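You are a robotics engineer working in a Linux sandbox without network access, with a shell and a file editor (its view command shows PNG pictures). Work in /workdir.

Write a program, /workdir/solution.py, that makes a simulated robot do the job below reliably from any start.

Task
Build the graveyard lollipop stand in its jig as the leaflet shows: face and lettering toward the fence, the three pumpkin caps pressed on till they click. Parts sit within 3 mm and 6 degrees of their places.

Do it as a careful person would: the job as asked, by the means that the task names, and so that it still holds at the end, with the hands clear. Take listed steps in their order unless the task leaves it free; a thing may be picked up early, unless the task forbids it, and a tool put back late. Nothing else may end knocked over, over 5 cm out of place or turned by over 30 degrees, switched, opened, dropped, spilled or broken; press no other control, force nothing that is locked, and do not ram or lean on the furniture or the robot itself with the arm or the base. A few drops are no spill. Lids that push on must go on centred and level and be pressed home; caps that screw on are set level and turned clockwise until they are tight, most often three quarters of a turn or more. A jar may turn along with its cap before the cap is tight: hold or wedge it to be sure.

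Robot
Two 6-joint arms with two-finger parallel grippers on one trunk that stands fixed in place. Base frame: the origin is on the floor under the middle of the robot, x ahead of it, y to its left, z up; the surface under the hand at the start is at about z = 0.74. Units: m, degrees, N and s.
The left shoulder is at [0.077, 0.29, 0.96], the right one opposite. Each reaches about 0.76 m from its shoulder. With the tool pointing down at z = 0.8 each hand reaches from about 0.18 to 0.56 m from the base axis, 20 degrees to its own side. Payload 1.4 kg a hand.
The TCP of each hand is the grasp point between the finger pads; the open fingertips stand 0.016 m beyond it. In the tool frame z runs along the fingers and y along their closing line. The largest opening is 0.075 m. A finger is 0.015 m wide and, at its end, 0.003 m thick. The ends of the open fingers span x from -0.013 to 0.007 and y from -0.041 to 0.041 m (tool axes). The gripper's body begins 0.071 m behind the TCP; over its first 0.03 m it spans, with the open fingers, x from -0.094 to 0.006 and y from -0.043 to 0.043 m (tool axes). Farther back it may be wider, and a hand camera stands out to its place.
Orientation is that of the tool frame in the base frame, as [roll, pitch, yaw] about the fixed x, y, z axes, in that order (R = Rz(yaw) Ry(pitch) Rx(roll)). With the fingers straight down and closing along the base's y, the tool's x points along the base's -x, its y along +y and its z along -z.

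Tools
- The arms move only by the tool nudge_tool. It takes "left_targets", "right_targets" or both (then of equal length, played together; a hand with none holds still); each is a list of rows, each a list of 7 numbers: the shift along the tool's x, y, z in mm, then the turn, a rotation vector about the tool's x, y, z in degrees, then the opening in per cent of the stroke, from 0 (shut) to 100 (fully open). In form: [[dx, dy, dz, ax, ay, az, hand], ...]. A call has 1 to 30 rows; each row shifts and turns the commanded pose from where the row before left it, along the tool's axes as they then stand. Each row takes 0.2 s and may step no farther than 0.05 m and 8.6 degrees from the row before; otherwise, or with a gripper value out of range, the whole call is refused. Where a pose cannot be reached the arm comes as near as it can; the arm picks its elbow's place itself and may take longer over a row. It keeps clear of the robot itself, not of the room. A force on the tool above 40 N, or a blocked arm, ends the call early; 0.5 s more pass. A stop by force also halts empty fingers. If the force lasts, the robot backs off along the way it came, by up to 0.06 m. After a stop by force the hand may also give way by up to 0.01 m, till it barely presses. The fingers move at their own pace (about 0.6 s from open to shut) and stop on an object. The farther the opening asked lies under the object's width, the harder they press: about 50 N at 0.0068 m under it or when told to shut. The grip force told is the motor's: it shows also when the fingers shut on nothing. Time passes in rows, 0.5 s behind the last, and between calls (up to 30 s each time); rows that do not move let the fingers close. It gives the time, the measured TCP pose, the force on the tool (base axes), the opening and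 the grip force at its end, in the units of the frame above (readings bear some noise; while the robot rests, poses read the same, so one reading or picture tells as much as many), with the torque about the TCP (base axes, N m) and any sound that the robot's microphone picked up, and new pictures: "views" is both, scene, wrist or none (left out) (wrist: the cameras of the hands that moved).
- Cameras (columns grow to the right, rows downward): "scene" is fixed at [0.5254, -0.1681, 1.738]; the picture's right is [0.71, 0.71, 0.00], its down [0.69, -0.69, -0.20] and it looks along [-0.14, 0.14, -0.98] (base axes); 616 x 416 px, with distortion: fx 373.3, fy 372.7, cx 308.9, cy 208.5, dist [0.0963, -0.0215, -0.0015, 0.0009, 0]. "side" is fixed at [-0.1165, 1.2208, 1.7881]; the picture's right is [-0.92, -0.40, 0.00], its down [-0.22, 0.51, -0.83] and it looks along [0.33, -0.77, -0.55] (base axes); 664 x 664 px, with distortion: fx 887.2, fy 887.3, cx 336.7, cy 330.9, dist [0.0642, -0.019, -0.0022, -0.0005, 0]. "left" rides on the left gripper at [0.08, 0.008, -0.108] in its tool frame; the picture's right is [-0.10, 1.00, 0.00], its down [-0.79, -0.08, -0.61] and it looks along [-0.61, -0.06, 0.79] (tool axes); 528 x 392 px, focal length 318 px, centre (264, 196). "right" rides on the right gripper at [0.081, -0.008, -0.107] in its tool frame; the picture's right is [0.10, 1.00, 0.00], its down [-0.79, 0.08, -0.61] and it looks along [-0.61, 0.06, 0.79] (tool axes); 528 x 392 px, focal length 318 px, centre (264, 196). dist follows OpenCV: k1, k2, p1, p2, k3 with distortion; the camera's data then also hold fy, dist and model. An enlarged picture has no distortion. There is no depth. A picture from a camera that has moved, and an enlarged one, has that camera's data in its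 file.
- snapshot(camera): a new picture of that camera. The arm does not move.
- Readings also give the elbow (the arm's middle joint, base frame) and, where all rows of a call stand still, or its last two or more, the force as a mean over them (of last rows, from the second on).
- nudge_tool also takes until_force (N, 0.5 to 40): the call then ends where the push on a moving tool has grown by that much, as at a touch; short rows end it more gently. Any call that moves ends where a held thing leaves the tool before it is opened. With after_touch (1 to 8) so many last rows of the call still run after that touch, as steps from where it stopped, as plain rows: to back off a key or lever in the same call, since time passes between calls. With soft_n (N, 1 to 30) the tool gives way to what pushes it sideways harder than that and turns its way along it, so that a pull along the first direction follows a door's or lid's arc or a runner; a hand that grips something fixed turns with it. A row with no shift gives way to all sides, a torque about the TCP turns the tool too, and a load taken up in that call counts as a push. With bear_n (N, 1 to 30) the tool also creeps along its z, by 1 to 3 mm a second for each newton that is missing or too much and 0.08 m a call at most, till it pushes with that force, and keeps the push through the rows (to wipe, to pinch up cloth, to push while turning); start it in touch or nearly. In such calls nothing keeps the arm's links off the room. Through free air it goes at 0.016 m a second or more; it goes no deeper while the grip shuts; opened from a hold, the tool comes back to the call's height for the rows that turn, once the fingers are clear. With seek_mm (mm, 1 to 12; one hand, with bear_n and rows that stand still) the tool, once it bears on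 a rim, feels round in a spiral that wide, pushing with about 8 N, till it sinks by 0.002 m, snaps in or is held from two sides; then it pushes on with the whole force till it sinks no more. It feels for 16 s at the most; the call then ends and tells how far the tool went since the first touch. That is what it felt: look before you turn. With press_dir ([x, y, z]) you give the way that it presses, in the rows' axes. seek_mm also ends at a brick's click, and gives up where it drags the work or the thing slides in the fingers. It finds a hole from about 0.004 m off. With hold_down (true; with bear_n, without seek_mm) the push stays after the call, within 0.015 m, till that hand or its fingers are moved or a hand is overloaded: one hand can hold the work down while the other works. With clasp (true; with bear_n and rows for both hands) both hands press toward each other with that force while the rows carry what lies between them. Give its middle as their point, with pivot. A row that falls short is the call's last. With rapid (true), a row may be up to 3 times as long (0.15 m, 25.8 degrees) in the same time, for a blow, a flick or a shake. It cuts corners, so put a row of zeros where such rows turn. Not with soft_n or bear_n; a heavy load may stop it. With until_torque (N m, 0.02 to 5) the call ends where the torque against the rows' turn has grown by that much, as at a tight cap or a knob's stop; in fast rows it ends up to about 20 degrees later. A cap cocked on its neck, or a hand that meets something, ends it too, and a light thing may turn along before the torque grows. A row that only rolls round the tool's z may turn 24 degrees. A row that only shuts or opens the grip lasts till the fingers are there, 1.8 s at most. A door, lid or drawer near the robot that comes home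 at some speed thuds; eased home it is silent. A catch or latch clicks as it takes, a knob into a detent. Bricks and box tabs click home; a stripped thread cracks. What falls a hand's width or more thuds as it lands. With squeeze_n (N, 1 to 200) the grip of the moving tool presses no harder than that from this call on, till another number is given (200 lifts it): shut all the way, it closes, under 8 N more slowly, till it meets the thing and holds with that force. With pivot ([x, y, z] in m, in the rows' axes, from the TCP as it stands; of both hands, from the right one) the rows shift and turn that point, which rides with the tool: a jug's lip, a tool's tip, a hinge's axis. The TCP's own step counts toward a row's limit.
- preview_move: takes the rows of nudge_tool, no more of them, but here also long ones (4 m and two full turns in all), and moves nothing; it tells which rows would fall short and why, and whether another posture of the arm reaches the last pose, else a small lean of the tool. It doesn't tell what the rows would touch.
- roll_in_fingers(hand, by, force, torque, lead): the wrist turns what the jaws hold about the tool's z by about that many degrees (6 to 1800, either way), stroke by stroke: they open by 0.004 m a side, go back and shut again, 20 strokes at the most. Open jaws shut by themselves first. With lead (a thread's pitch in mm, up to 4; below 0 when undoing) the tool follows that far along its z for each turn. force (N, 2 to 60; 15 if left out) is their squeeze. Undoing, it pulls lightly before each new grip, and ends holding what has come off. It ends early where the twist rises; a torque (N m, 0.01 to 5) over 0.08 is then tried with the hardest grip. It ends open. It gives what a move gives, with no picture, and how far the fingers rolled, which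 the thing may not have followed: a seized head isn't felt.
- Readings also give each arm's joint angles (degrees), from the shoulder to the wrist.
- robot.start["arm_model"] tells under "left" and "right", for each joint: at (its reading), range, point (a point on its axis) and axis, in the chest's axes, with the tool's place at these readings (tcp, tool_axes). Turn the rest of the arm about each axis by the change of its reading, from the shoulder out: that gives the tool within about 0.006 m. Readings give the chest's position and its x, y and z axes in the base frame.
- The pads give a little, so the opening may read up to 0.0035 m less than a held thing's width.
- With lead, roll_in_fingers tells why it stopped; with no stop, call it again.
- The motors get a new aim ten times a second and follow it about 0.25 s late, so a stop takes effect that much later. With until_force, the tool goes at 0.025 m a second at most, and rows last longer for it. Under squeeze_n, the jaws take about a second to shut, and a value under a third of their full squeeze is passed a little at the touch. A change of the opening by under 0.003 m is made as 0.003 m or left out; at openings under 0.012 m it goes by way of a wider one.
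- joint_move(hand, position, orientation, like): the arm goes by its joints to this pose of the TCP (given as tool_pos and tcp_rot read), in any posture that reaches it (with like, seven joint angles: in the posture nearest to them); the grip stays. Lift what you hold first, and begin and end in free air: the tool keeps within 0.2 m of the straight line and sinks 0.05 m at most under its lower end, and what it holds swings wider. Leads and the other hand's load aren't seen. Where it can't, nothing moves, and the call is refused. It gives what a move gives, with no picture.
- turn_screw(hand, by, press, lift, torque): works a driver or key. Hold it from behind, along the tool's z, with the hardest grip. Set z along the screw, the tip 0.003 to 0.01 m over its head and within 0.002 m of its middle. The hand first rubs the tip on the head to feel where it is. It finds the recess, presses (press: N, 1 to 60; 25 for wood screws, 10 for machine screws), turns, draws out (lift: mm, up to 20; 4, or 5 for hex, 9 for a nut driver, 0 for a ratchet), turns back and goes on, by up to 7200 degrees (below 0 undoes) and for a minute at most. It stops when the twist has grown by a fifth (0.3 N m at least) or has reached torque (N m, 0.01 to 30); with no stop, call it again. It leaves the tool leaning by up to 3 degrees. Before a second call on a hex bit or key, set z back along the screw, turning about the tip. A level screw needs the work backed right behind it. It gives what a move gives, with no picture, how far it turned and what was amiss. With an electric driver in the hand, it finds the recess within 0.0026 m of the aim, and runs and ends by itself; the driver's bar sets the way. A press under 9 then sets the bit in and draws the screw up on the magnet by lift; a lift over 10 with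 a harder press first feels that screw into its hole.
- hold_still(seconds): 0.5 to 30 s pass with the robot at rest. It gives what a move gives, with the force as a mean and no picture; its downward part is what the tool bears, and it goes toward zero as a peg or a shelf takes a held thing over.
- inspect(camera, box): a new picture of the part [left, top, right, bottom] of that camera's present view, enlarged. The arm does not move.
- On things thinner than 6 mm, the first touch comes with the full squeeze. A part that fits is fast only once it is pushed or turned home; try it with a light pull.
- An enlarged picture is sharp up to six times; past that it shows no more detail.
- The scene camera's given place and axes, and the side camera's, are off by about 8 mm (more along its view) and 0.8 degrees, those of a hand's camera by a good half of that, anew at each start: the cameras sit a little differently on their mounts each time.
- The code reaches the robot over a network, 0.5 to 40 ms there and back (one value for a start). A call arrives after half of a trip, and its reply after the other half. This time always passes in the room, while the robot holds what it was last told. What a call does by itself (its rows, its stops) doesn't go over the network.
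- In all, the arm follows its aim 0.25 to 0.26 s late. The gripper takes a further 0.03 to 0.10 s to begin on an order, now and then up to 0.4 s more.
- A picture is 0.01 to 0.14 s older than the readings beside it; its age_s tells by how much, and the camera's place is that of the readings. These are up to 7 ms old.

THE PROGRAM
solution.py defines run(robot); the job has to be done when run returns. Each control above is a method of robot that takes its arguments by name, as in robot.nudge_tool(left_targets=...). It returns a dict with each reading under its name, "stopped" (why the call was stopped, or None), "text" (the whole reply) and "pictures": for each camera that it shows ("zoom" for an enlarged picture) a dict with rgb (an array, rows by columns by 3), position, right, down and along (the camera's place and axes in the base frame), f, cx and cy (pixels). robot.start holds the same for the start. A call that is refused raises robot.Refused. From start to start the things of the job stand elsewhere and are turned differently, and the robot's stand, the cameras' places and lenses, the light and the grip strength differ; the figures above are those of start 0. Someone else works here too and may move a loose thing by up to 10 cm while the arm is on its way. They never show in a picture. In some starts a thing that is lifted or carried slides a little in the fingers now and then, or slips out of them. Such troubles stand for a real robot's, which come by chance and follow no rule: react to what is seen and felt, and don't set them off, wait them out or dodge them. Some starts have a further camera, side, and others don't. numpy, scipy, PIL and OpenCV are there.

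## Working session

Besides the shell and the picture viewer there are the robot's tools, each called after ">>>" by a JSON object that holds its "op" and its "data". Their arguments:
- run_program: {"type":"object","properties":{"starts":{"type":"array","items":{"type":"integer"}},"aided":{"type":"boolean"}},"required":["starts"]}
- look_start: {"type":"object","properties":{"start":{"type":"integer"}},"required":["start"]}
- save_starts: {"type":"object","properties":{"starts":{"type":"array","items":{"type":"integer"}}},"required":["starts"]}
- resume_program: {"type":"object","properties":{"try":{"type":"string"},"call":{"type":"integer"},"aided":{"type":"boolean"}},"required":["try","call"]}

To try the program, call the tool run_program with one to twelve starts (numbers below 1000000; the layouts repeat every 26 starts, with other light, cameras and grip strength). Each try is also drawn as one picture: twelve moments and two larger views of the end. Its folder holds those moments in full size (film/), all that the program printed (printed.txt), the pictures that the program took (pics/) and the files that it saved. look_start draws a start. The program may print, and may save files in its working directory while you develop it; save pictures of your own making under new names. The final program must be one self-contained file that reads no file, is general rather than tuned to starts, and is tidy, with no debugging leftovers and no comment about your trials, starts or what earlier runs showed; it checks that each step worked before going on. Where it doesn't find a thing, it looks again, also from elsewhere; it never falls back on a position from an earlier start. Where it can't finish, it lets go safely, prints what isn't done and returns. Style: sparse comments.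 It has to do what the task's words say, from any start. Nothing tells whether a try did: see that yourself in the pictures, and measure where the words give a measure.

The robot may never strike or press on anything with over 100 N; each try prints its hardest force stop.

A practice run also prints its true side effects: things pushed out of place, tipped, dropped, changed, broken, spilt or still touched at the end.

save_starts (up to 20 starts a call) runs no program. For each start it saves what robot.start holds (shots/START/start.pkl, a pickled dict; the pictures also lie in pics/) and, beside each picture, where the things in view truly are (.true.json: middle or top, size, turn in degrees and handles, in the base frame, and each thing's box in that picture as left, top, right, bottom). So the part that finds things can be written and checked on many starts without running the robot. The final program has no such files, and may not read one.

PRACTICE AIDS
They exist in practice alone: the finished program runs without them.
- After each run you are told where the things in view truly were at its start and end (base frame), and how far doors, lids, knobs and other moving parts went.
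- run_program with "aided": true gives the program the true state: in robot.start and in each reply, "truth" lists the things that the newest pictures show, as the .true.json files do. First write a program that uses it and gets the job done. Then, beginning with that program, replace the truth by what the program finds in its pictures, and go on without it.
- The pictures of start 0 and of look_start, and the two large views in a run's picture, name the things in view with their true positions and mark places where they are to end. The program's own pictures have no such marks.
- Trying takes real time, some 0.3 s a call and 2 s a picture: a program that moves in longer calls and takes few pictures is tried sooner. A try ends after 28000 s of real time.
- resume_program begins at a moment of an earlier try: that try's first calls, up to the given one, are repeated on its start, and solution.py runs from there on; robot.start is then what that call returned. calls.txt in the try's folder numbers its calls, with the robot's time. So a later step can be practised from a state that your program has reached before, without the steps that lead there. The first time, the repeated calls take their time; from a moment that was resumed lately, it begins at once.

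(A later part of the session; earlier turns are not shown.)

```bash
cd /workdir && cat src/50_rig.py src/55_calibrate.py src/60_bench.py
```

```text
# ------------------------------------------------------------------- robot

# Unknowns of an arm: joint zeros, sag under load, shift and turn of its camera and of its mount.
ARM_SPREAD = np.r_[1.2, 1.2, 1.2, 1.5, 1.5, 3.0, 0, 0.04, 0.12, 0.2, 0, 0,
                   [4 * MM] * 3, [0.45 * DEG] * 3, [2.5 * MM] * 3, 0.5 * DEG, 0.5 * DEG, 0]
BASE_SPREAD = np.array([0.02, 0.02, 1.5])
PLAY = 0.07
LEVER = np.array([0.5, 0.5, 0.4, 0.25, 0.2, 0.1]) * DEG
FRICTION = np.array([0.2, 0.5, -0.7, 0.7, 0.5, 0.5])
STIFFNESS = np.array([80.0, 80, 80, 10, 10, 10]) * DEG
PARKED = np.array([0.0, -60, 95, 50, 90, 0])


def true_joints(read, errors):
    return read + errors[..., :6] + errors[..., 6:12] * gravity(read)


def true_stand(hand, errors):
    at = frame(None, mount(hand))
    return at @ motion(errors[..., 18:]) @ inv(at)


def camera_pose(picture):
    axes = np.array([picture['right'], picture['down'], picture['along']]).T
    return frame(Rotation.from_matrix(axes).as_matrix(), picture['position'])


class Arm:
    def __init__(self, hand):
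        self.hand = hand
        self.errors, self.stand = np.zeros(len(ARM_SPREAD)), np.eye(4)
        self.balance = np.ones(3)
        self.opening = WIDE
        self.held = self.grip = self.span = self.aim = None

    def note(self, reply):
        def value(name):
            return np.array(reply[f'{self.hand}_{name}'], float)

        self.reading = frame(Rotation.from_euler('xyz', value('tcp_rot'), degrees=True).as_matrix(), value('tool_pos'))
        self.read = inverse(self.hand, self.reading)
        if not self.read[2] > STRAIGHT + 4:
            self.read = np.delete(value('joint angles'), 2)
        self.width, self.force = float(value('grip_width')), value('ft_force')
        if self.held:
            self.held.pose = self.pose @ self.grip

    def forward(self, q):
        return forward(self.hand, q, self.stand)

    def inverse(self, pose):
        return inverse(self.hand, inv(self.stand) @ pose)

    @property
    def q(self):
        return true_joints(self.read, self.errors)

    @property
    def pose(self):
        return self.forward(self.q)

    @property
    def commanded(self):
        q = true_joints(inverse(self.hand, self.aim), self.errors)
        return q if np.isfinite(q).all() else self.q

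    @property
    def lens(self):
        return LENS[self.hand] @ motion(self.errors[12:18])

    def as_read(self, q):
        read = 2 * q - true_joints(q, self.errors)
        return read + q - true_joints(read, self.errors)

    def strain(self, q):
        """Cost of postures: it grows toward the joints' limits and is infinite past them."""
        read = self.as_read(q)
        room = np.minimum(read - Q_LOW, Q_HIGH - read)
        room[..., 2] = np.minimum(room[..., 2], (read[..., 2] - STRAIGHT - 7) / 2.5)
        room = np.nan_to_num(room, nan=-1)
        return np.where(room.min(-1) > 0, np.exp(-np.abs(room) / 4).sum(-1), np.inf)

    def lean(self, force, point):
        """How far the joints have to be sent beyond their place to push with the force at the point."""
        wrench = np.r_[force, np.cross(point - self.pose[:3, 3], force)]
        return wrench @ jacobian(self.hand, self.q) / STIFFNESS

    def spheres(self, q=None, opening=None):
        """Centres and radii of the spheres round the arm and what it holds."""
        q = self.q if q is None else q
        X, radii = arm_at(self, q, self.width if opening is None else opening), RADII
        if self.held:
            skin = SKINS[self.held.kind]
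            X = np.concatenate([X, apply(self.forward(q) @ self.grip, skin)], -2)
            radii = np.r_[radii, np.full(len(skin), MM)]
        return X, radii

    def blockers(self):
        half = shift(y=self.width / 2)
        return [(FINGER, self.pose @ half), (FINGER, self.pose @ np.diag([1, -1, 1, 1]) @ half), (PALM, self.pose)]


SKINS = {kind: shape.skin() for kind, shape in SHAPES.items()}


class Rig:
    """Both arms, their calibration against the base, and the things round them."""

    def __init__(self, robot):
        self.robot = robot
        self.arms = [Arm(hand) for hand in SIDE]
        self.clicked = False
        self.note(robot.start)
        for arm in self.arms:
            arm.aim = arm.reading
        self.things = [fixture(np.eye(4), (-130, 160), (-445, 445), (790, 854)),
                       zone(np.eye(4), (-130, 10), (-50, 50), (850, 1800))]
        self.base = None
        self.sightings = []
        self.z = np.zeros(3 + 2 * len(ARM_SPREAD))
        self.root = np.eye(len(self.z))

    def note(self, reply):
        for arm in self.arms:
            arm.note(reply)
        self.clicked |= any(sound in str(reply.get('heard')) for sound in ('snap', 'click'))
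        return reply

    def other(self, arm):
        return self.arms[arm is self.arms[0]]

    def loose(self, *but):
        """The things whose place is known and that no hand holds."""
        held = [arm.held for arm in self.arms]
        return [thing for thing in self.things if not thing.lost and thing not in (*but, *held)]

    # Calibration

    def unknowns(self, z, arm):
        n = len(ARM_SPREAD)
        x, y, turn = np.moveaxis(z[..., :3] * BASE_SPREAD, -1, 0)
        first = 3 + n * self.arms.index(arm)
        return shift(x, y) @ self.first_base @ rz(turn), z[..., first:first + n] * ARM_SPREAD

    def camera_on_base(self, z, arm, read):
        base, errors = self.unknowns(z, arm)
        tool = forward(arm.hand, true_joints(read, errors), true_stand(arm.hand, errors))
        return inv(base) @ tool @ LENS[arm.hand] @ motion(errors[..., 12:18])

    def sensitivity(self, arm, read):
        """Change of the camera's pose, in its own axes, with the unknowns and with the joints' play."""
        back = inv(self.camera_on_base(self.z, arm, read))
        by_z = twist(back @ self.camera_on_base(self.z + 0.01 * np.eye(len(self.z)), arm, read)).T / 0.01
        return by_z, twist(back @ self.camera_on_base(self.z, arm, read + PLAY * np.eye(6))).T

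    def eye(self, arm):
        by_z, by_play = self.sensitivity(arm, arm.read)
        A = np.c_[1.5 * by_z @ self.root, 1.5 * by_play, np.diag([0.5 * MM] * 3 + [0.1 * DEG] * 3)]
        pose = arm.pose @ arm.lens
        guess = Guess(pose, about=pose)
        guess.root = np.linalg.cholesky(A @ A.T)
        return Eye(guess, arm.balance, self.hands())

    def learn(self, arm, eye):
        """Refits the unknowns with one more sighting of the base."""
        A = np.c_[adjoint(inv(eye.pose)) @ eye.guess.gain(), self.sensitivity(arm, arm.read)[1]]
        whiten = np.linalg.inv(np.linalg.cholesky(A @ A.T + np.diag([0.2 * MM] * 3 + [0.03 * DEG] * 3) ** 2))
        self.sightings.append((arm, arm.read, inv(eye.pose) @ self.base.pose, whiten))
        self.adjust()

    def adjust(self):
        for _ in range(3):
            H, g = np.eye(len(self.z)), -self.z
            for seer, read, back, whiten in self.sightings:
                off = whiten @ twist(back @ self.camera_on_base(self.z, seer, read))
                J = whiten @ self.sensitivity(seer, read)[0]
                weight = 1 / np.sqrt(1 + (off @ off / 20) ** 2)
                H, g = H + weight * J.T @ J, g - weight * J.T @ off
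            self.z = self.z + np.linalg.solve(H, g)
        self.root = np.linalg.cholesky(np.linalg.inv(H))
        for arm in self.arms:
            self.base.pose, arm.errors = self.unknowns(self.z, arm)
            arm.stand = true_stand(arm.hand, arm.errors)

    # Pictures

    def hands(self):
        return [blocker for arm in self.arms for blocker in arm.blockers()]

    def blockers(self, *but):
        return [(thing.shape, thing.pose) for thing in self.things
                if thing not in but and thing.kind != 'zone' and not thing.lost]

    def wait(self):
        self.note(self.robot.hold_still(seconds=0.5))

    def look(self, arm):
        self.wait()
        return View(self.robot.snapshot(camera=arm.hand)['pictures'][arm.hand], self.eye(arm))

    def enlarge(self, camera, view, X, most=4.0):
        """An enlarged picture of the part of a view that shows the points X, or None."""
        uv = view.project(X)
        if not view.shows(uv, 0).any():
            return None
        uv = np.clip(uv, 0, view.size)
        size = view.size * max(((uv.max(0) - uv.min(0) + 16) / view.size).max(), 1 / most)
        if size[0] > 0.8 * view.size[0]:
            return None
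        corner = np.clip((uv.max(0) + uv.min(0) - size) / 2, 0, view.size - size)
        box = [int(v) for v in (*corner, *(corner + size))]
        return View(self.robot.inspect(camera=camera, box=box)['pictures']['zoom'], view.eye)

    # Motion

    def clearance(self, arm, q, opening=None, things=None, apart=0.012):
        X, radii = arm.spheres(q, opening)
        return np.minimum(gap_to_room(X, radii, self.loose() if things is None else things),
                          gap_to_spheres(X, radii, *self.other(arm).spheres()) - apart)

    def send(self, arm, aims, **options):
        """Plays commanded poses."""
        steps = twist(inv(np.concatenate([arm.aim[None], aims[:-1]])) @ aims) / np.repeat([MM, DEG], 3)
        rows = []
        for step in steps:
            count = int(max(norm(step[:3]) / 48, norm(step[3:]) / 8.4)) + 1
            parts = motion(np.arange(count + 1)[:, None] / count * step * np.repeat([MM, DEG], 3))
            rows += list(twist(inv(parts[:-1]) @ parts[1:]) / np.repeat([MM, DEG], 3))
        rows = np.c_[rows, np.full(len(rows), 100 * arm.opening / WIDE)]
        for i in range(0, len(rows), 30):
            try:
                reply = self.note(self.robot.nudge_tool(**{arm.hand + '_targets': rows[i:i + 30].tolist()}, **options))
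            except self.robot.Refused as refusal:
                raise Trouble(f'a move was refused: {refusal}') from None
            arm.aim = arm.aim @ functools.reduce(np.matmul, motion(rows[i:i + 30, :6] * np.repeat([MM, DEG], 3)))
            if reply['stopped']:
                arm.aim = arm.reading
                raise Trouble(f"the {arm.hand} arm was stopped: {reply['stopped']}")

    def follow(self, arm, path, tremble=0.0, fade=1.8):
        """Follows joint angles. A tremble, which dies away at the end, keeps the joints' friction from biasing them."""
        tail = np.r_[np.arange(fade, 0.1, -0.2), 0, 0]
        sway = np.r_[np.full(len(path), tremble), tail] * (-1) ** np.arange(len(path) + len(tail))
        path = np.vstack([path] + [path[-1]] * len(tail)) + sway[:, None] * FRICTION
        self.send(arm, forward(arm.hand, arm.as_read(path)))

    def straight(self, arm, pose, step):
        """Joint angles along the straight way from the commanded pose."""
        start = arm.forward(arm.commanded)
        way = twist(inv(start) @ pose)
        count = int(max(norm(way[:3]) / step, norm(way[3:]) / DEG / 4)) + 1
        path = arm.inverse(between(start, pose, count))
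        if np.isnan(path).any():
            raise Trouble('out of reach')
        return path

    def line(self, arm, pose, step=0.008, tremble=1.0, fade=1.2):
        self.follow(arm, self.straight(arm, pose, step), tremble, fade)

    def miss(self, arm, pose):
        off = twist(inv(arm.pose) @ pose)
        return norm(off[:3]) + 0.05 * norm(off[3:])

    def settle(self, arm, pose, within=1.0 * MM, tries=3, fade=1.8):
        """Moves to a pose in free air, making up for where the arm comes to rest."""
        for _ in range(tries):
            if self.miss(arm, pose) < within:
                break
            self.line(arm, pose, fade=fade)
            arm.aim = arm.reading

    def set_opening(self, arm, opening, **options):
        opening = float(np.clip(opening, 0, WIDE))
        if opening != arm.opening:
            arm.opening = opening
            self.send(arm, np.array([arm.aim] * 3), **options)

    def route(self, arm, goal):
        """Joint waypoints of a free way to the goal, or None."""
        ends = np.array([arm.q, goal])
        opening = arm.width if arm.held else max(arm.width, arm.opening)
        tools = arm.forward(ends)
        offsets = [shift(z=h) @ tools for h in (0.03, 0.07, 0.13)] + [tools @ shift(z=-d) for d in (0.04, 0.09)]
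        nodes = np.vstack([arm.inverse(M) for M in offsets]
                          + [ends - (0, a, b, 0, 0, 0) for a, b in ((8, 0), (18, 0), (25, -15), (40, -25))])
        blend = RNG.uniform(0, 1, (30, 1))
        high = blend * ends[0] + (1 - blend) * ends[1] + RNG.normal((0, -25, 10, 0, 0, 0), (15, 15, 15, 15, 15, 30), (30, 6))
        nodes = np.vstack([nodes, high, PARKED])
        nodes = nodes[np.isfinite(arm.strain(nodes))]
        nodes = np.vstack([ends, nodes[self.clearance(arm, nodes, opening) > 0.004]])
        at_ends = self.clearance(arm, ends, opening)
        length = norm((nodes[:, None] - nodes) * LEVER, axis=2) + 0.03
        free = set()
        for _ in range(150):
            before = dijkstra(length, indices=0, return_predecessors=True)[1]
            if before[1] < 0:
                return None
            way = [1]
            while way[0]:
                way.insert(0, before[way[0]])
            for i, j in zip(way, way[1:]):
                if (i, j) not in free:
                    q = np.linspace(nodes[i], nodes[j], int(length[i, j] / 0.008))
                    need = (at_ends + 0.15 * norm((q[:, None] - ends) * LEVER, axis=2)).min(1)
                    if (self.clearance(arm, q, opening) < np.minimum(need, 0.015) - 1.5 * MM).any():
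                        length[i, j] = length[j, i] = np.inf
                        break
                    free.add((i, j))
            else:
                return nodes[way]
        return None

    def move(self, arm, goal):
        """Takes the arm to joint angles by a free way, parking the other arm if it is in the way."""
        other = self.other(arm)
        crowded = gap_to_spheres(*arm.spheres(goal[None]), *other.spheres())[0] < 0.012
        way = None if crowded else self.route(arm, goal)
        if way is None and norm((other.q - PARKED) * LEVER) > 0.02:
            self.travel(other, self.route(other, PARKED))
            way = self.route(arm, goal)
        self.travel(arm, way)

    def travel(self, arm, way):
        if way is None:
            raise Trouble('no free way for the arm')
        path = []
        for a, b in zip(way, way[1:]):
            tools = arm.forward(np.linspace(a, b, 21))
            steps = twist(inv(tools[:-1]) @ tools[1:])
            count = int(20 * max(norm(steps[:, :3], axis=1).max() / 0.03, norm(steps[:, 3:], axis=1).max() / DEG / 7)) + 2
            share = np.linspace(0, 1, count + 1)[1:, None]
            path += [a + (b - a) * share, b[None]]
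        self.follow(arm, np.vstack(path))
        arm.aim = arm.reading
        if self.miss(arm, arm.forward(way[-1])) > 0.025:
            raise Trouble('the arm fell short')

    def park(self, arm):
        if norm((arm.q - PARKED) * LEVER) > 0.02:
            self.move(arm, PARKED)

    def vantages(self, arm, point, distances, count=600, tilts=(-15, 60), lift=0.25):
        """Random postures from which the hand's camera has the point in view, clear of the fingers."""
        toward = point - mount(arm.hand)
        yaw = np.arctan2(toward[1], toward[0]) / DEG + RNG.uniform(-90, 90, count)
        tools = tool_pose(yaw, RNG.uniform(*tilts, count), RNG.uniform(-110, 110, count) * RNG.uniform(0, 1, count) ** 0.5)
        spot = unit(np.array([0, -lift, 1])) * RNG.uniform(*distances, (count, 1))
        tools[:, :3, 3] = point - (tools @ arm.lens @ frame(None, spot))[:, :3, 3]
        q = arm.inverse(tools)
        return q[arm.strain(q) < 0.6]


# ------------------------------------------------------------- calibration

def straightened(picture):
    K = np.array([[picture['f'], 0, picture['cx'] - 0.5], [0, picture.get('fy', picture['f']), picture['cy'] - 0.5], [0, 0, 1]])
    square = K.copy()
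    square[1, 1] = picture['f']
    return dict(picture, rgb=cv2.undistort(picture['rgb'], K, np.array(picture.get('dist', np.zeros(5))), None, square))


def greenish(rgb):
    logs = np.log(cv2.GaussianBlur(rgb, (0, 0), 1.0) + 8.0)
    return (logs[..., 1] - logs[..., 0] > 0.03) & (logs[..., 1] - logs[..., 2] > 0.2)


def find_base(picture):
    """The base's pose in a scene picture and that camera's colour balance, or None."""
    pose = camera_pose(picture)
    count, labels, stats, _ = cv2.connectedComponentsWithStats(greenish(picture['rgb']).astype(np.uint8))
    best = None
    for k in 1 + np.argsort(-stats[1:, cv2.CC_STAT_AREA])[:6]:
        balance = BASE_RGB / np.median(picture['rgb'][labels == k], 0)
        view = View(picture, Eye(Guess(pose), balance))
        X = view.ground(np.argwhere(labels == k)[:, ::-1] + 0.5, BASE_Z)
        middle, sides, turn = cv2.minAreaRect(X[:, :2].astype(np.float32))
        if not (0.09 < min(sides) < 0.2 and 0.15 < max(sides) < 0.32):
            continue
        turn = (turn + 90 * (sides[0] > sides[1]) + 90) % 180 - 90
        fit = Fit(SHAPES['base'], Guess(shift(*middle, BASE_Z) @ rz(turn), (15, 15, 10), (0.5, 0.5, 4)), [view])
        if fit.support > (best[0] if best else 0.55):
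            best = fit.support, shift(*fit.pose[:2, 3], BASE_Z) @ rz(heading(fit.pose)), balance
    return best and best[1:]


def next_vantage(rig, arm, first):
    """The view of the base that tells most about the unknowns."""
    q = rig.vantages(arm, rig.base.pose[:3, 3], (0.3, 0.38) if first else (0.2, 0.34), 3000, (-20, 50), 0.1)
    local = apply(inv(arm.forward(q) @ arm.lens), apply(rig.base.pose, SKINS['base']))
    framed = (np.abs(local[..., :2] / local[..., 2:]) < (0.75, 0.55)).all(-1).mean(1)
    q = q[framed > (0.9 if first else 0.75)][:300]
    q = q[rig.clearance(arm, q) > 0.015][:40]
    noise = np.array([1 * MM] * 3 + [0.2 * DEG] * 3)[:, None]
    gains = []
    for each in q:
        A = rig.sensitivity(arm, arm.as_read(each))[0] @ rig.root / noise
        gains.append(np.linalg.slogdet(np.eye(6) + A @ A.T)[1] - 1.0 * norm((each - arm.q) * LEVER))
    if not gains:
        raise Trouble('no view of the base')
    return q[np.argmax(gains)]


def calibrate(rig, arm, wanted=12):
    seen = 0
    for _ in range(2 * wanted):
        rig.move(arm, next_vantage(rig, arm, seen < 2))
        view = rig.look(arm)
        green = greenish(view.raw)
        if seen < 3 and green.mean() > 0.05:
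            arm.balance = BASE_RGB / np.median(view.raw[green], 0)
        root = view.eye.guess.root
        view.eye.guess.root = np.linalg.cholesky(root @ root.T + np.diag([4 * MM] * 3 + [1 * DEG] * 3) ** 2)
        view = View(view.picture, Eye(view.eye.guess, arm.balance, rig.hands()))
        if sight(view.eye, rig.base.shape, rig.base.pose, [view], least=0.7):
            rig.learn(arm, view.eye)
            seen += 1
            if seen == wanted:
                return
    raise Trouble(f'the {arm.hand} camera does not make out the base')


# ------------------------------------------------------------------- bench

STICK_DEPTH = 20
RACK_PLACES = {kind: shift(*np.array(place) * MM) for kind, place in {
    'round': (-103.5, -40, 0), 'pointed': (-103.5, 40, 0), 'cross': (-34.5, -40, 0), 'ghost': (-34.5, 40, 0),
    'pegged': (34.5, 0, 0), 'forked': (102.5, 0, -13.5)}.items()}


class Step:
    """A part's place on the base, how far above it the way in begins, and the steps whose parts it goes onto."""

    def __init__(self, kind, place, z, rise, on=(), turn=0):
        self.kind, self.rise, self.on = kind, rise * MM, on
        self.at = shift(place[0] * MM, place[1] * MM, z * MM) @ rz(turn)
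        self.part = None

    def goal(self, base):
        if len(self.on) == 1:
            return self.on[0].part.pose @ inv(self.on[0].at) @ self.at
        if self.on:
            tops = apply(inv(base), [apply(step.part.pose, (0, 0, step.part.shape.high[2])) for step in self.on])
            along = tops[-1] - tops[0]
            return base @ shift(*tops.mean(0)[:2], self.at[2, 3]) @ rz(-np.arctan2(along[0], along[1]) / DEG)
        return base @ self.at


def leaflet_steps():
    pegged = Step('pegged', SLOTS['pegged'], 0, 15)
    posts = [Step('post', place, 0, 14) for place in POST_HOLES]
    return ([pegged, Step('forked', SLOTS['pegged'], 0, 128, [pegged], 90)]
            + [Step(kind, place, -STICK_DEPTH, STICK_DEPTH) for kind, place in STICK_HOLES.items()]
            + [Step(kind, SLOTS[kind], 0, 15) for kind in ('ghost', 'round', 'pointed', 'cross')]
            + posts + [Step('rail', POST_HOLES[1], 22, 20, posts)]
            + [Step('cap', place, 31, 11, [post]) for place, post in zip(POST_HOLES, posts)])


def surroundings(base):
    """The jig, the wall and the neighbouring bench space."""
    return [zone(base, (-84, 84), (-144, 144), (-30, -10)), zone(base, (-500, 500), (-520, -420), (-30, 900)),
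            zone(base, (-160, 400), (372, 800), (-30, 50)), zone(base, (150, 500), (395, 800), (-30, 320))]
```

```bash
cd /workdir && cat src/65_survey.py src/70_plan.py
```

```text
# ------------------------------------------------------------------ survey

BENCH = (-0.37, 0.24), (-0.42, 0.37)
UPRIGHT, ON_BACK, ON_FRONT = np.eye(4), ry(90), ry(-90)

# Per kind: its most telling material, how high that sits on it (mm), and the ways in which it comes to rest.
LOOKS = {
    'pegged': ('bark', 35, [UPRIGHT, ON_BACK]), 'forked': ('bark', 90, [UPRIGHT, ON_BACK]),
    'ghost': ('white', 40, [UPRIGHT, ON_BACK, ON_FRONT]), 'cross': ('stone', 49, [UPRIGHT, ON_BACK]),
    'round': ('stone', 30, [UPRIGHT, ON_BACK]), 'pointed': ('stone', 30, [UPRIGHT, ON_BACK]),
    'post': ('black', 11, [UPRIGHT, ON_BACK]), 'rail': ('black', 4.5, [UPRIGHT, ON_BACK]),
    'cap': ('orange', 9, [UPRIGHT, ON_BACK, ry(145)]), 'leaflet': ('paper', 20, [ry(28.7)]),
    'rack': ('pine', 0, [UPRIGHT]), 'tray': ('pine', 0, [UPRIGHT]),
    **{colour: (colour, 90, [ry(83)]) for colour in STICK_HOLES},
}


def mosaic(robot, wide, X, zoom=3):
    """One sharp picture, pieced together from enlargements, of the part of the scene view that shows the points X."""
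    uv = wide.project(X)
    uv = uv[wide.shows(uv, 0)]
    low, high = np.floor(uv.min(0)), np.ceil(uv.max(0))
    size = tuple(int(v) for v in zoom * (high - low))
    f, centre = zoom * wide.f, zoom * (wide.centre - low)

    def paste(picture, canvas):
        k = f / picture['f']
        corner = centre - 0.5 - k * (np.array([picture['cx'], picture['cy']]) - 0.5)
        return cv2.warpAffine(picture['rgb'], np.c_[k * np.eye(2), corner], size, canvas, cv2.INTER_LINEAR,
                              cv2.BORDER_TRANSPARENT)

    canvas = paste(wide.picture, np.zeros((*size[::-1], 3), np.uint8))
    tile = wide.size / zoom
    rows = np.floor((uv[:, 1] - low[1]) / (tile[1] - 6))
    for row in np.unique(rows):
        u = uv[rows == row, 0]
        for left in np.arange(u.min(), u.max() + 1, tile[0] - 6):
            corner = np.clip((left - 3, low[1] + row * (tile[1] - 6) - 3), 0, wide.size - tile)
            box = [int(v) for v in (*corner, *(corner + tile))]
            canvas = paste(robot.inspect(camera='scene', box=box)['pictures']['zoom'], canvas)
    return View({'rgb': canvas, 'f': f, 'cx': centre[0], 'cy': centre[1]}, wide.eye)


def anchor(kind):
    return np.array([0, 0, LOOKS[kind][1] * MM])


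def rested(kind, turn):
    """The pose, so turned, in which a thing stands on the level zero with its anchor over the origin."""
    pose = turn @ frame(None, -anchor(kind))
    return shift(z=-apply(pose, np.vstack(SHAPES[kind].corners))[:, 2].min()) @ pose


def ground_level(X, supports, inset=0.0):
    """Height of the bench, or of the flat-topped things on it, under the points."""
    level = np.full(X.shape[:-1], TABLE_Z)
    for thing in supports:
        over = (np.abs(apply(inv(thing.pose), X)[..., :2]) < thing.shape.high[:2] - inset).all(-1)
        level[over] = np.maximum(level[over], thing.pose[2, 3])
    return level


def draped(kind, pose, supports):
    """A lying pose, tilted onto whatever it would cut through."""
    a, b = grid(np.arange(-40, 41, 4), np.arange(-40, 41, 4))
    about = frame(None, apply(pose, anchor(kind)))
    poses = about @ rx(a) @ ry(b) @ inv(about) @ pose
    X = apply(poses, SKINS[kind][::2])
    lift = (ground_level(X, supports, 0.002) - X[..., 2]).max(1)
    if pose[2, 2] > 0.7 or lift[len(a) // 2] < 0.003:
        return pose
    k = (lift + 0.1 * MM * np.hypot(a, b)).argmin()
    return shift(z=lift[k]) @ poses[k]


def likely_poses(thing, view, spots, blockers, turns, yaws=None, count=6):
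    """The best few resting poses for a thing, by a sweep over the spots (points on what it may lie on)."""
    kind, shape, material = thing.kind, thing.shape, LOOKS[thing.kind][0]
    size = norm(np.vstack(shape.corners) - anchor(kind), axis=1).max()
    origin, found = view.eye.pose[:3, 3], []
    for turn in turns:
        rest = rested(kind, turn)
        X = spots + apply(rest, anchor(kind))
        uv = view.project(X)
        ij = np.clip(uv, 0, view.size - 1).astype(int)
        fitting = view.colour(material, 2)[ij[:, 1], ij[:, 0]] * view.shows(uv)
        keep = np.argsort(-fitting)[:6000]
        keep = keep[fitting[keep] > (0.25 if material != 'pine' else -1)]
        keep = keep[~hidden(origin, X[keep], [*blockers, *view.eye.blockers])]
        cells = np.floor(spots[keep, :2] / 0.16) @ (1, 100)
        period = 360 / len(PINCHES[kind][1]) if kind in PINCHES and turn is UPRIGHT else 360
        for cell in np.unique(cells):
            at = spots[keep[cells == cell]]
            middle = at[norm(at - at.mean(0), axis=1).argmin()]
            blur = (3 if size < 0.04 else 6) * max(1, round(view.f * MM / norm(middle - origin)))
            for yaw in np.arange(0, period, max(5, 0.008 / size / DEG)) if yaws is None else yaws:
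                outline = Outline(shape, frame(None, middle) @ rz(yaw) @ rest, view, (), 60, 300)
                if len(outline):
                    poses = frame(None, at) @ rz(yaw) @ rest
                    score = outline.score(poses, blur) / len(outline)
                    found += [(score[k], poses[k]) for k in np.argsort(-score)[:4]]
    best = []
    for _, pose in sorted(found, key=lambda entry: -entry[0])[:400]:
        corners = apply(pose, box_points(shape.low, shape.high))
        if all(norm(corners - other, axis=1).max() > 0.008 + size / 5 for _, other in best):
            best.append((pose, corners))
    return [pose for pose, _ in best[:count]]


def best_fit(thing, poses, views, blockers, mm=(3, 3, 1), degrees=(1.5, 1.5, 3)):
    """The fit, begun at one of the poses, that agrees best with the views; None if there is no fair one."""
    fits = [Fit(thing.shape, Guess(pose, mm, degrees, frame(None, apply(pose, anchor(thing.kind)))), views, blockers)
            for pose in poses]
    return max((fit for fit in fits if fit.support > 0.5 and fit.points > 20), key=lambda fit: fit.merit, default=None)


class Survey:
    """Keeps track of the things on the bench with the scene camera."""

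    AREAS = {'leaflet': ((0.06, 0.28), (-0.22, 0.22)), 'rack': ((-0.28, 0.14), (-0.38, -0.16)),
             'tray': ((-0.28, 0.18), (0.14, 0.36))}

    def __init__(self, rig, parts, camera, balance):
        self.rig, self.parts, self.camera, self.balance = rig, parts, camera, balance
        self.holders = {kind: Thing(kind) for kind in self.AREAS}
        self.blocks = Thing('blocks')
        self.phantoms = []
        for part in parts:
            part.racked = part.kind in RACK_PLACES
        rig.things += [*self.holders.values(), self.blocks, *parts]

    def view(self):
        """The whole bench, with the camera's pose tied to the base."""
        rig = self.rig
        picture = straightened(rig.robot.snapshot(camera='scene')['pictures']['scene'])
        eye = Eye(Guess(self.camera, (3, 3, 8), 0.6), self.balance, rig.hands())
        view = mosaic(rig.robot, View(picture, eye), self.spots(*BENCH, 0.02))
        if sight(eye, rig.base.shape, rig.base.pose, [view], rig.blockers(rig.base)):
            self.camera = eye.pose
        return view

    def supports(self):
        return [thing for thing in self.rig.loose() if thing.kind in ('base', 'rack', 'tray')]

    def spots(self, xs, ys, step, supports=()):
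        """A grid, given in the base's frame, on the bench and the supports."""
        x, y = grid(np.arange(*xs, step), np.arange(*ys, step))
        X = apply(self.rig.base.pose, np.c_[x, y, 0 * x])
        return np.c_[X[:, :2], ground_level(X, supports)]

    def confirm(self, thing, view):
        """Marks a thing as lost if the view shows that it has left its place."""
        if not thing.lost:
            guess = Guess(thing.pose, 1.5, 1.0, frame(None, apply(thing.pose, thing.shape.middle)))
            fit = Fit(thing.shape, guess, [view], self.rig.blockers(thing))
            moved = norm(apply(fit.pose, thing.shape.middle) - guess.about[:3, 3]) > 0.005
            thing.lost = fit.points > 20 and (fit.support < 0.4 or moved)

    def find_holder(self, holder, view):
        racked = [part for part in self.parts if part.racked and holder.kind == 'rack']
        pieces = [(material, apply(pose, corners) / MM)
                  for shape, pose in [(holder.shape, np.eye(4))] + [(part.shape, RACK_PLACES[part.kind]) for part in racked]
                  for material, corners in zip(shape.materials, shape.corners)]
        loaded = Thing(holder.kind, shape=Shape(pieces, floor=-1)) if racked else holder
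        blockers = self.rig.blockers(holder, *racked)
        poses = likely_poses(loaded, view, self.spots(*self.AREAS[holder.kind], 0.006), blockers, LOOKS[holder.kind][2],
                             np.arange(-36, 37, 3), 4)
        fit = best_fit(loaded, poses, [view], blockers, (3, 3, 0.5), (0.3, 0.3, 3))
        if fit:
            holder.put(fit.pose)
            for part in racked:
                part.put(fit.pose @ RACK_PLACES[part.kind])
        elif holder.pose is not None:
            holder.lost = False

    def find(self, part, view):
        """Searches a view for a part."""
        spots, turns = self.spots(*BENCH, 0.003, self.supports()), LOOKS[part.kind][2]
        blocked = part.kind == 'rail' and not part.handled
        if blocked:
            spots[:, 2] = TABLE_Z - self.blocks.shape.low[2]
        blockers = self.rig.blockers(self.blocks)
        poses = likely_poses(part, view, spots, blockers, turns[:1] if part.kind in ('cap', 'rail') else turns)
        poses = [draped(part.kind, pose, self.supports()) for pose in poses
                 if all(kind != part.kind or norm(apply(pose, anchor(kind)) - at) > 0.01 for kind, at in self.phantoms)]
        fit = best_fit(part, poses, [view], blockers)
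        self.trace(part, fit)
        if fit and fit.merit > 0.42:
            part.put(fit.pose)
            part.racked = False
            if blocked:
                self.blocks.put(fit.pose)

    def trace(self, *what):
        pass

    def update(self, view, wanted):
        """Checks the holders and the wanted parts, and searches for those that are not where they were."""
        for thing in [*self.holders.values(), *wanted]:
            self.confirm(thing, view)
        racked = [part for part in wanted if part.racked]
        self.holders['rack'].lost |= bool(racked) and all(part.lost for part in racked)
        for holder in self.holders.values():
            if holder.lost:
                self.find_holder(holder, view)
                for part in racked:
                    self.confirm(part, view)
        for part in sorted(wanted, key=lambda part: -part.shape.radius):
            if part.lost:
                self.find(part, view)


# ------------------------------------------------------------------- grips

APPROACH = 0.045
PICK_PLAY, RELEASE_PLAY = 0.014, 0.008
HANDS_APART = 0.003
ROUND = np.arange(0, 360, 15)


def flat(edges, faces):
    """Pinches across a flat part's edges (z, width, cost) and on its faces (y, z, cost)."""
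    return ([((0, 0, z), rz(90), width, cost) for z, width, cost in edges]
            + [((0, side * y, z), rz(0), 9, cost) for y, z, cost in faces for side in {1, 1 - 2 * bool(y)}])


# Per kind: pinches (middle, frame whose x is the closing line, width, cost) and the turns that leave it the same.
PINCHES = {
    'pegged': (flat([(120, 58, 0.8), (121, 22, 0.6)], [(24, 108, 0.6), (33, 72, 0.6), (0, 35, 0)]), (0, 180)),
    'forked': (flat([(120, 58, 0.8), (120, 18, 0.6)], [(24, 108, 0.3), (33, 72, 0.3), (0, 125, 0.3), (9, 25, 0.3)]), (0, 180)),
    'ghost': (flat([(68, 36, 0.3)], [(0, 75, 0.1), (11, 15, 0.1)]), (0,)),
    'round': (flat([(24, 44, 0), (33, 44, 0.2)], [(0, 48, 0.1), (12, 25, 0.1)]), (0,)),
    'pointed': (flat([(25, 44, 0), (35, 44, 0.2)], [(0, 52, 0.1), (12, 25, 0.1)]), (0,)),
    'cross': (flat([(64, 16, 0.3), (49, 44, 0.1), (26, 16, 0)], [(0, 62, 0.1), (14, 49, 0.1)]), (0,)),
    'post': ([((0, 0, 12), rz(0), 15, 0), ((0, 0, 17), rz(0), 15, 0.1), ((0, 0, 33), rz(0), 8, 0.5), ((0, 0, -8), rz(0), 9.6, 0.7)], ROUND),
    'rail': ([((0, y, 4.5), rz(0), 20, abs(y) / 80) for y in (-75, -50, -25, 0, 25, 50, 75)], (0, 180)),
    'cap': ([((0, 0, 9), rz(0), 24, 0), ((0, 0, 12), rz(0), 24, 0.2)], ROUND),
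}
for colour in STICK_HOLES:
    PINCHES[colour] = ([((0, 0, 90), ry(lean), 26, 0.3 + lean / 100) for lean in (0, 25)]
                       + [((0, 0, z), rz(0), 4, 0.9 - z / 100) for z in (15, 30, 45, 57)], ROUND)


class Grips:
    """Ways to hold a kind of part: tool poses in its frame, with widths and costs."""

    def __init__(self, kind, poses, widths, costs=0.0):
        self.poses, self.widths, self.costs, self.turns = poses, widths, costs, rz(PINCHES[kind][1])

    def tools(self, pose):
        """Tool poses by grip and turn."""
        return pose @ self.turns @ self.poses[:, None]


@functools.lru_cache(None)
def grips_for(kind):
    pinches, turns = PINCHES[kind]
    shape = SHAPES[kind]
    flip, about, depth = grid((0, 180) if len(turns) < 3 else (0,), np.arange(0, 360, 10), (2.0, 7.0, 11.0))
    poses = np.concatenate([frame(None, np.array(middle) * MM) @ axes @ rx(about) @ rz(flip - 90) @ shift(z=-depth * MM)
                            for middle, axes, _, _ in pinches])
    widths = np.repeat([pinch[2] * MM for pinch in pinches], len(depth))
    costs = np.concatenate([pinch[3] + 0.008 * (depth - 2) ** 2 for pinch in pinches])
    part = [Thing(kind, np.eye(4))]
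    good = gap_to_things(hand_at(poses, widths), HAND[:, 3], part) > -0.8 * MM
    for back in (0, 0.012, 0.025, APPROACH):
        good &= gap_to_things(hand_at(poses @ shift(z=-back), widths + RELEASE_PLAY), HAND[:, 3], part) > 2.5 * MM
    return Grips(kind, poses[good], widths[good], costs[good])


def crowding(gap, least):
    return np.where(gap > least, 2.0 * np.exp(-np.abs(gap - least) / (4 * MM)), np.inf)


def reach_costs(arm, grips, pose, things, rise, play, least=2.5 * MM):
    """Cost of each grip and turn on a part at the pose, with the way in along the fingers and the way up."""
    tools = grips.tools(pose)
    size = tools.shape[:2]
    tools, widths = tools.reshape(-1, 4, 4), np.repeat(grips.widths, size[1])
    alive = np.arange(len(tools))
    strain, gap = np.zeros(len(tools)), np.full(len(tools), FAR)
    stations = [(0, 0, play), (0, APPROACH, play), (0, 0.015, play), (0, 0.03, play)]
    stations += [(h, 0, 0) for h in np.linspace(rise, 0, int(rise / 0.02) + 1, endpoint=False)]
    postures = []
    for up, back, _ in stations:
        q = np.full((len(tools), 6), np.nan)
        q[alive] = arm.inverse(shift(z=up) @ tools[alive] @ shift(z=-back))
        strain[alive] = np.maximum(strain[alive], arm.strain(q[alive]))
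        alive = alive[np.isfinite(strain[alive])]
        postures.append(q)
    for q, (_, _, extra) in zip(postures, stations):
        X = arm_at(arm, q[alive], np.minimum(widths[alive] + extra, WIDE))
        gap[alive] = np.minimum(gap[alive], gap_to_room(X, RADII, things))
        alive = alive[gap[alive] > least]
    return (strain + crowding(gap, least)).reshape(size)


def held_costs(arm, pose, things, rise):
    """Cost, by turn, of putting the held part at the pose."""
    grips = Grips(arm.held.kind, inv(arm.grip)[None], np.array([arm.span]))
    return reach_costs(arm, grips, pose, things, rise, RELEASE_PLAY, 0.0)[0]


def hands_gap(first, first_width, second, second_width):
    """Gap between the hands as the second takes over from the first; tool poses in the part's frame."""
    back = shift(z=-np.array([0, 0.012, 0.025, APPROACH]))
    r = HAND[:, 3]
    return min(gap_to_spheres(hand_at(second @ back, min(second_width + PICK_PLAY, WIDE)), r, hand_at(first, first_width), r).min(),
               gap_to_spheres(hand_at(first @ back, first_width + RELEASE_PLAY), r, hand_at(second, second_width), r).min())


class Planner:
    """Chooses how a part gets from where it is to its place: by one hand, or passed between them."""

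    PASSING = 2.0

    def __init__(self, rig, part, target, rise):
        self.rig, self.part, self.target, self.rise = rig, part, target, rise
        self.grips = grips_for(part.kind)
        self.things = rig.loose(part)
        self.placing = {arm: self.place_costs(arm, self.grips).min(1) + 2 * self.grips.costs for arm in rig.arms}
        self.easy = {arm: self.easy_poses(arm) for arm in rig.arms}

    def place_costs(self, arm, grips):
        return reach_costs(arm, grips, self.target, self.things, self.rise, RELEASE_PLAY)

    def direct(self, arm):
        """Cost of placing the part as it is held, and the part's best turn for it."""
        costs = held_costs(arm, self.target, self.things, self.rise)
        return costs.min(), self.grips.turns[costs.argmin()]

    def easy_poses(self, arm, count=6000):
        """Easy tool poses between the arms."""
        tools = tool_pose(SIDE[arm.hand] * RNG.uniform(-20, 130, count), RNG.uniform(-10, 110, count), RNG.uniform(-180, 180, count))
        tools[:, :3, 3] = RNG.uniform((0.28, -0.12, 0.88), (0.5, 0.12, 1.02), (count, 3))
        return tools[arm.strain(arm.inverse(tools)) < 0.3]

    def meeting(self, giver, grip, width, new_grip, new_width):
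        """Cost of passing the part from one grip to another, and the giver's tool pose for it."""
        gap = hands_gap(grip, width, new_grip, new_width)
        if gap < HANDS_APART:
            return np.inf, None
        taker = self.rig.other(giver)
        gives = self.easy[giver]
        takes = gives @ inv(grip) @ new_grip
        cost = taker.strain(taker.inverse(takes)) + 3 * (gives[:, 2, 3] - 0.88)
        for k in np.argsort(cost)[:8]:
            if cost[k] > 1.5:
                break
            back = shift(z=-np.array([0, APPROACH]))
            qg, qt = giver.inverse(gives[k] @ back), taker.inverse(takes[k] @ back)
            strain = giver.strain(qg).max() + taker.strain(qt).max()
            if strain < 1.5:
                G, T = arm_at(giver, qg, width), arm_at(taker, qt, WIDE)
                skin = apply(gives[k] @ inv(grip), SKINS[self.part.kind])[None]
                limbs = slice(len(HAND), None)
                room = min(gap_to_room(np.vstack([G, T]), RADII, self.things).min(),
                           gap_to_room(skin, np.zeros(skin.shape[1]), self.things)[0],
                           gap_to_spheres(G[:, limbs], RADII[limbs], T[0], RADII).min(),
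                           gap_to_spheres(T[:, limbs], RADII[limbs], G[0], RADII).min())
                if room > 0.02:
                    return self.PASSING + strain + 1.5 * np.exp(-(gap - HANDS_APART) / (6 * MM)), gives[k]
        return np.inf, None

    def passes(self, giver, grip, width, costs, bound, most=3, patience=150):
        """The best ways to pass the part into a grip of the other hand: (cost, grip, width, giver's pose)."""
        poses = self.grips.tools(np.eye(4))
        facing = poses[..., :3, 2] @ grip[:3, 2]
        spacing = norm(poses[..., :3, 3] - grip[:3, 3], axis=-1)
        guess = costs[:, None] + 0.7 * (facing + 0.4) ** 2 + np.exp(-spacing / 0.03) + RNG.uniform(0, 0.5, facing.shape)
        found = []
        for flat_index in np.argsort(guess, axis=None)[:patience]:
            k, turn = np.unravel_index(flat_index, guess.shape)
            if not costs[k] + self.PASSING < bound:
                continue
            cost, pose = self.meeting(giver, grip, width, poses[k, turn], self.grips.widths[k])
            if np.isfinite(cost):
                found.append((cost + costs[k], poses[k, turn], self.grips.widths[k], pose))
                if len(found) == most:
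                    break
        return sorted(found, key=lambda way: way[0])

    def onward(self, arm, grip, width, bound=np.inf, twice=True):
        """The cheapest pass on the way to the place for a hand with this grip, or None."""
        other = self.rig.other(arm)
        ways = self.passes(arm, grip, width, self.placing[other], bound)
        bound = min([bound] + [way[0] for way in ways])
        rest = self.placing[arm].min() + self.PASSING
        if twice and rest + self.PASSING < bound:
            for cost, between_grip, between_width, pose in self.passes(arm, grip, width, self.grips.costs, bound - rest, 6, 300):
                then = self.passes(other, between_grip, between_width, self.placing[arm], bound - cost, 2, 80)
                if then:
                    ways.append((cost + then[0][0], between_grip, between_width, pose))
        return min(ways, key=lambda way: way[0], default=None)

    def pick(self, lift, spurned=()):
        """The best first grip: (cost, arm, tool pose in the part's frame, width), or None."""
        grips, best = self.grips, (np.inf,)
        starts = []
        for arm in self.rig.arms:
            costs = reach_costs(arm, grips, self.part.pose, self.things, lift, PICK_PLAY) + grips.costs[:, None]
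            poses = grips.tools(np.eye(4))
            for failed_arm, failed in spurned:
                costs += 2.0 * (failed_arm is arm) * (angle(poses[..., :3, 2], failed[:3, 2]) < 15)
            turn, cost = costs.argmin(1), costs.min(1)
            k = (cost + self.placing[arm]).argmin()
            if cost[k] + self.placing[arm][k] < best[0]:
                best = cost[k] + self.placing[arm][k], arm, poses[k, turn[k]], grips.widths[k]
            starts += [(cost[k], arm, poses[k, turn[k]], grips.widths[k]) for k in np.flatnonzero(np.isfinite(cost))]
        starts.sort(key=lambda start: start[0])
        for twice in (False, True):
            tried = []
            for cost, arm, grip, width in starts:
                like = sum(a is arm and norm(twist(inv(g) @ grip) * (20, 20, 20, 1, 1, 1)) < 0.45 for a, g in tried)
                if like or len(tried) > (3 if twice else 10) or cost + self.PASSING > best[0]:
                    continue
                tried.append((arm, grip))
                way = self.onward(arm, grip, width, best[0] - cost, twice)
                if way and cost + way[0] < best[0]:
                    best = cost + way[0], arm, grip, width
        return best if np.isfinite(best[0]) else None
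```

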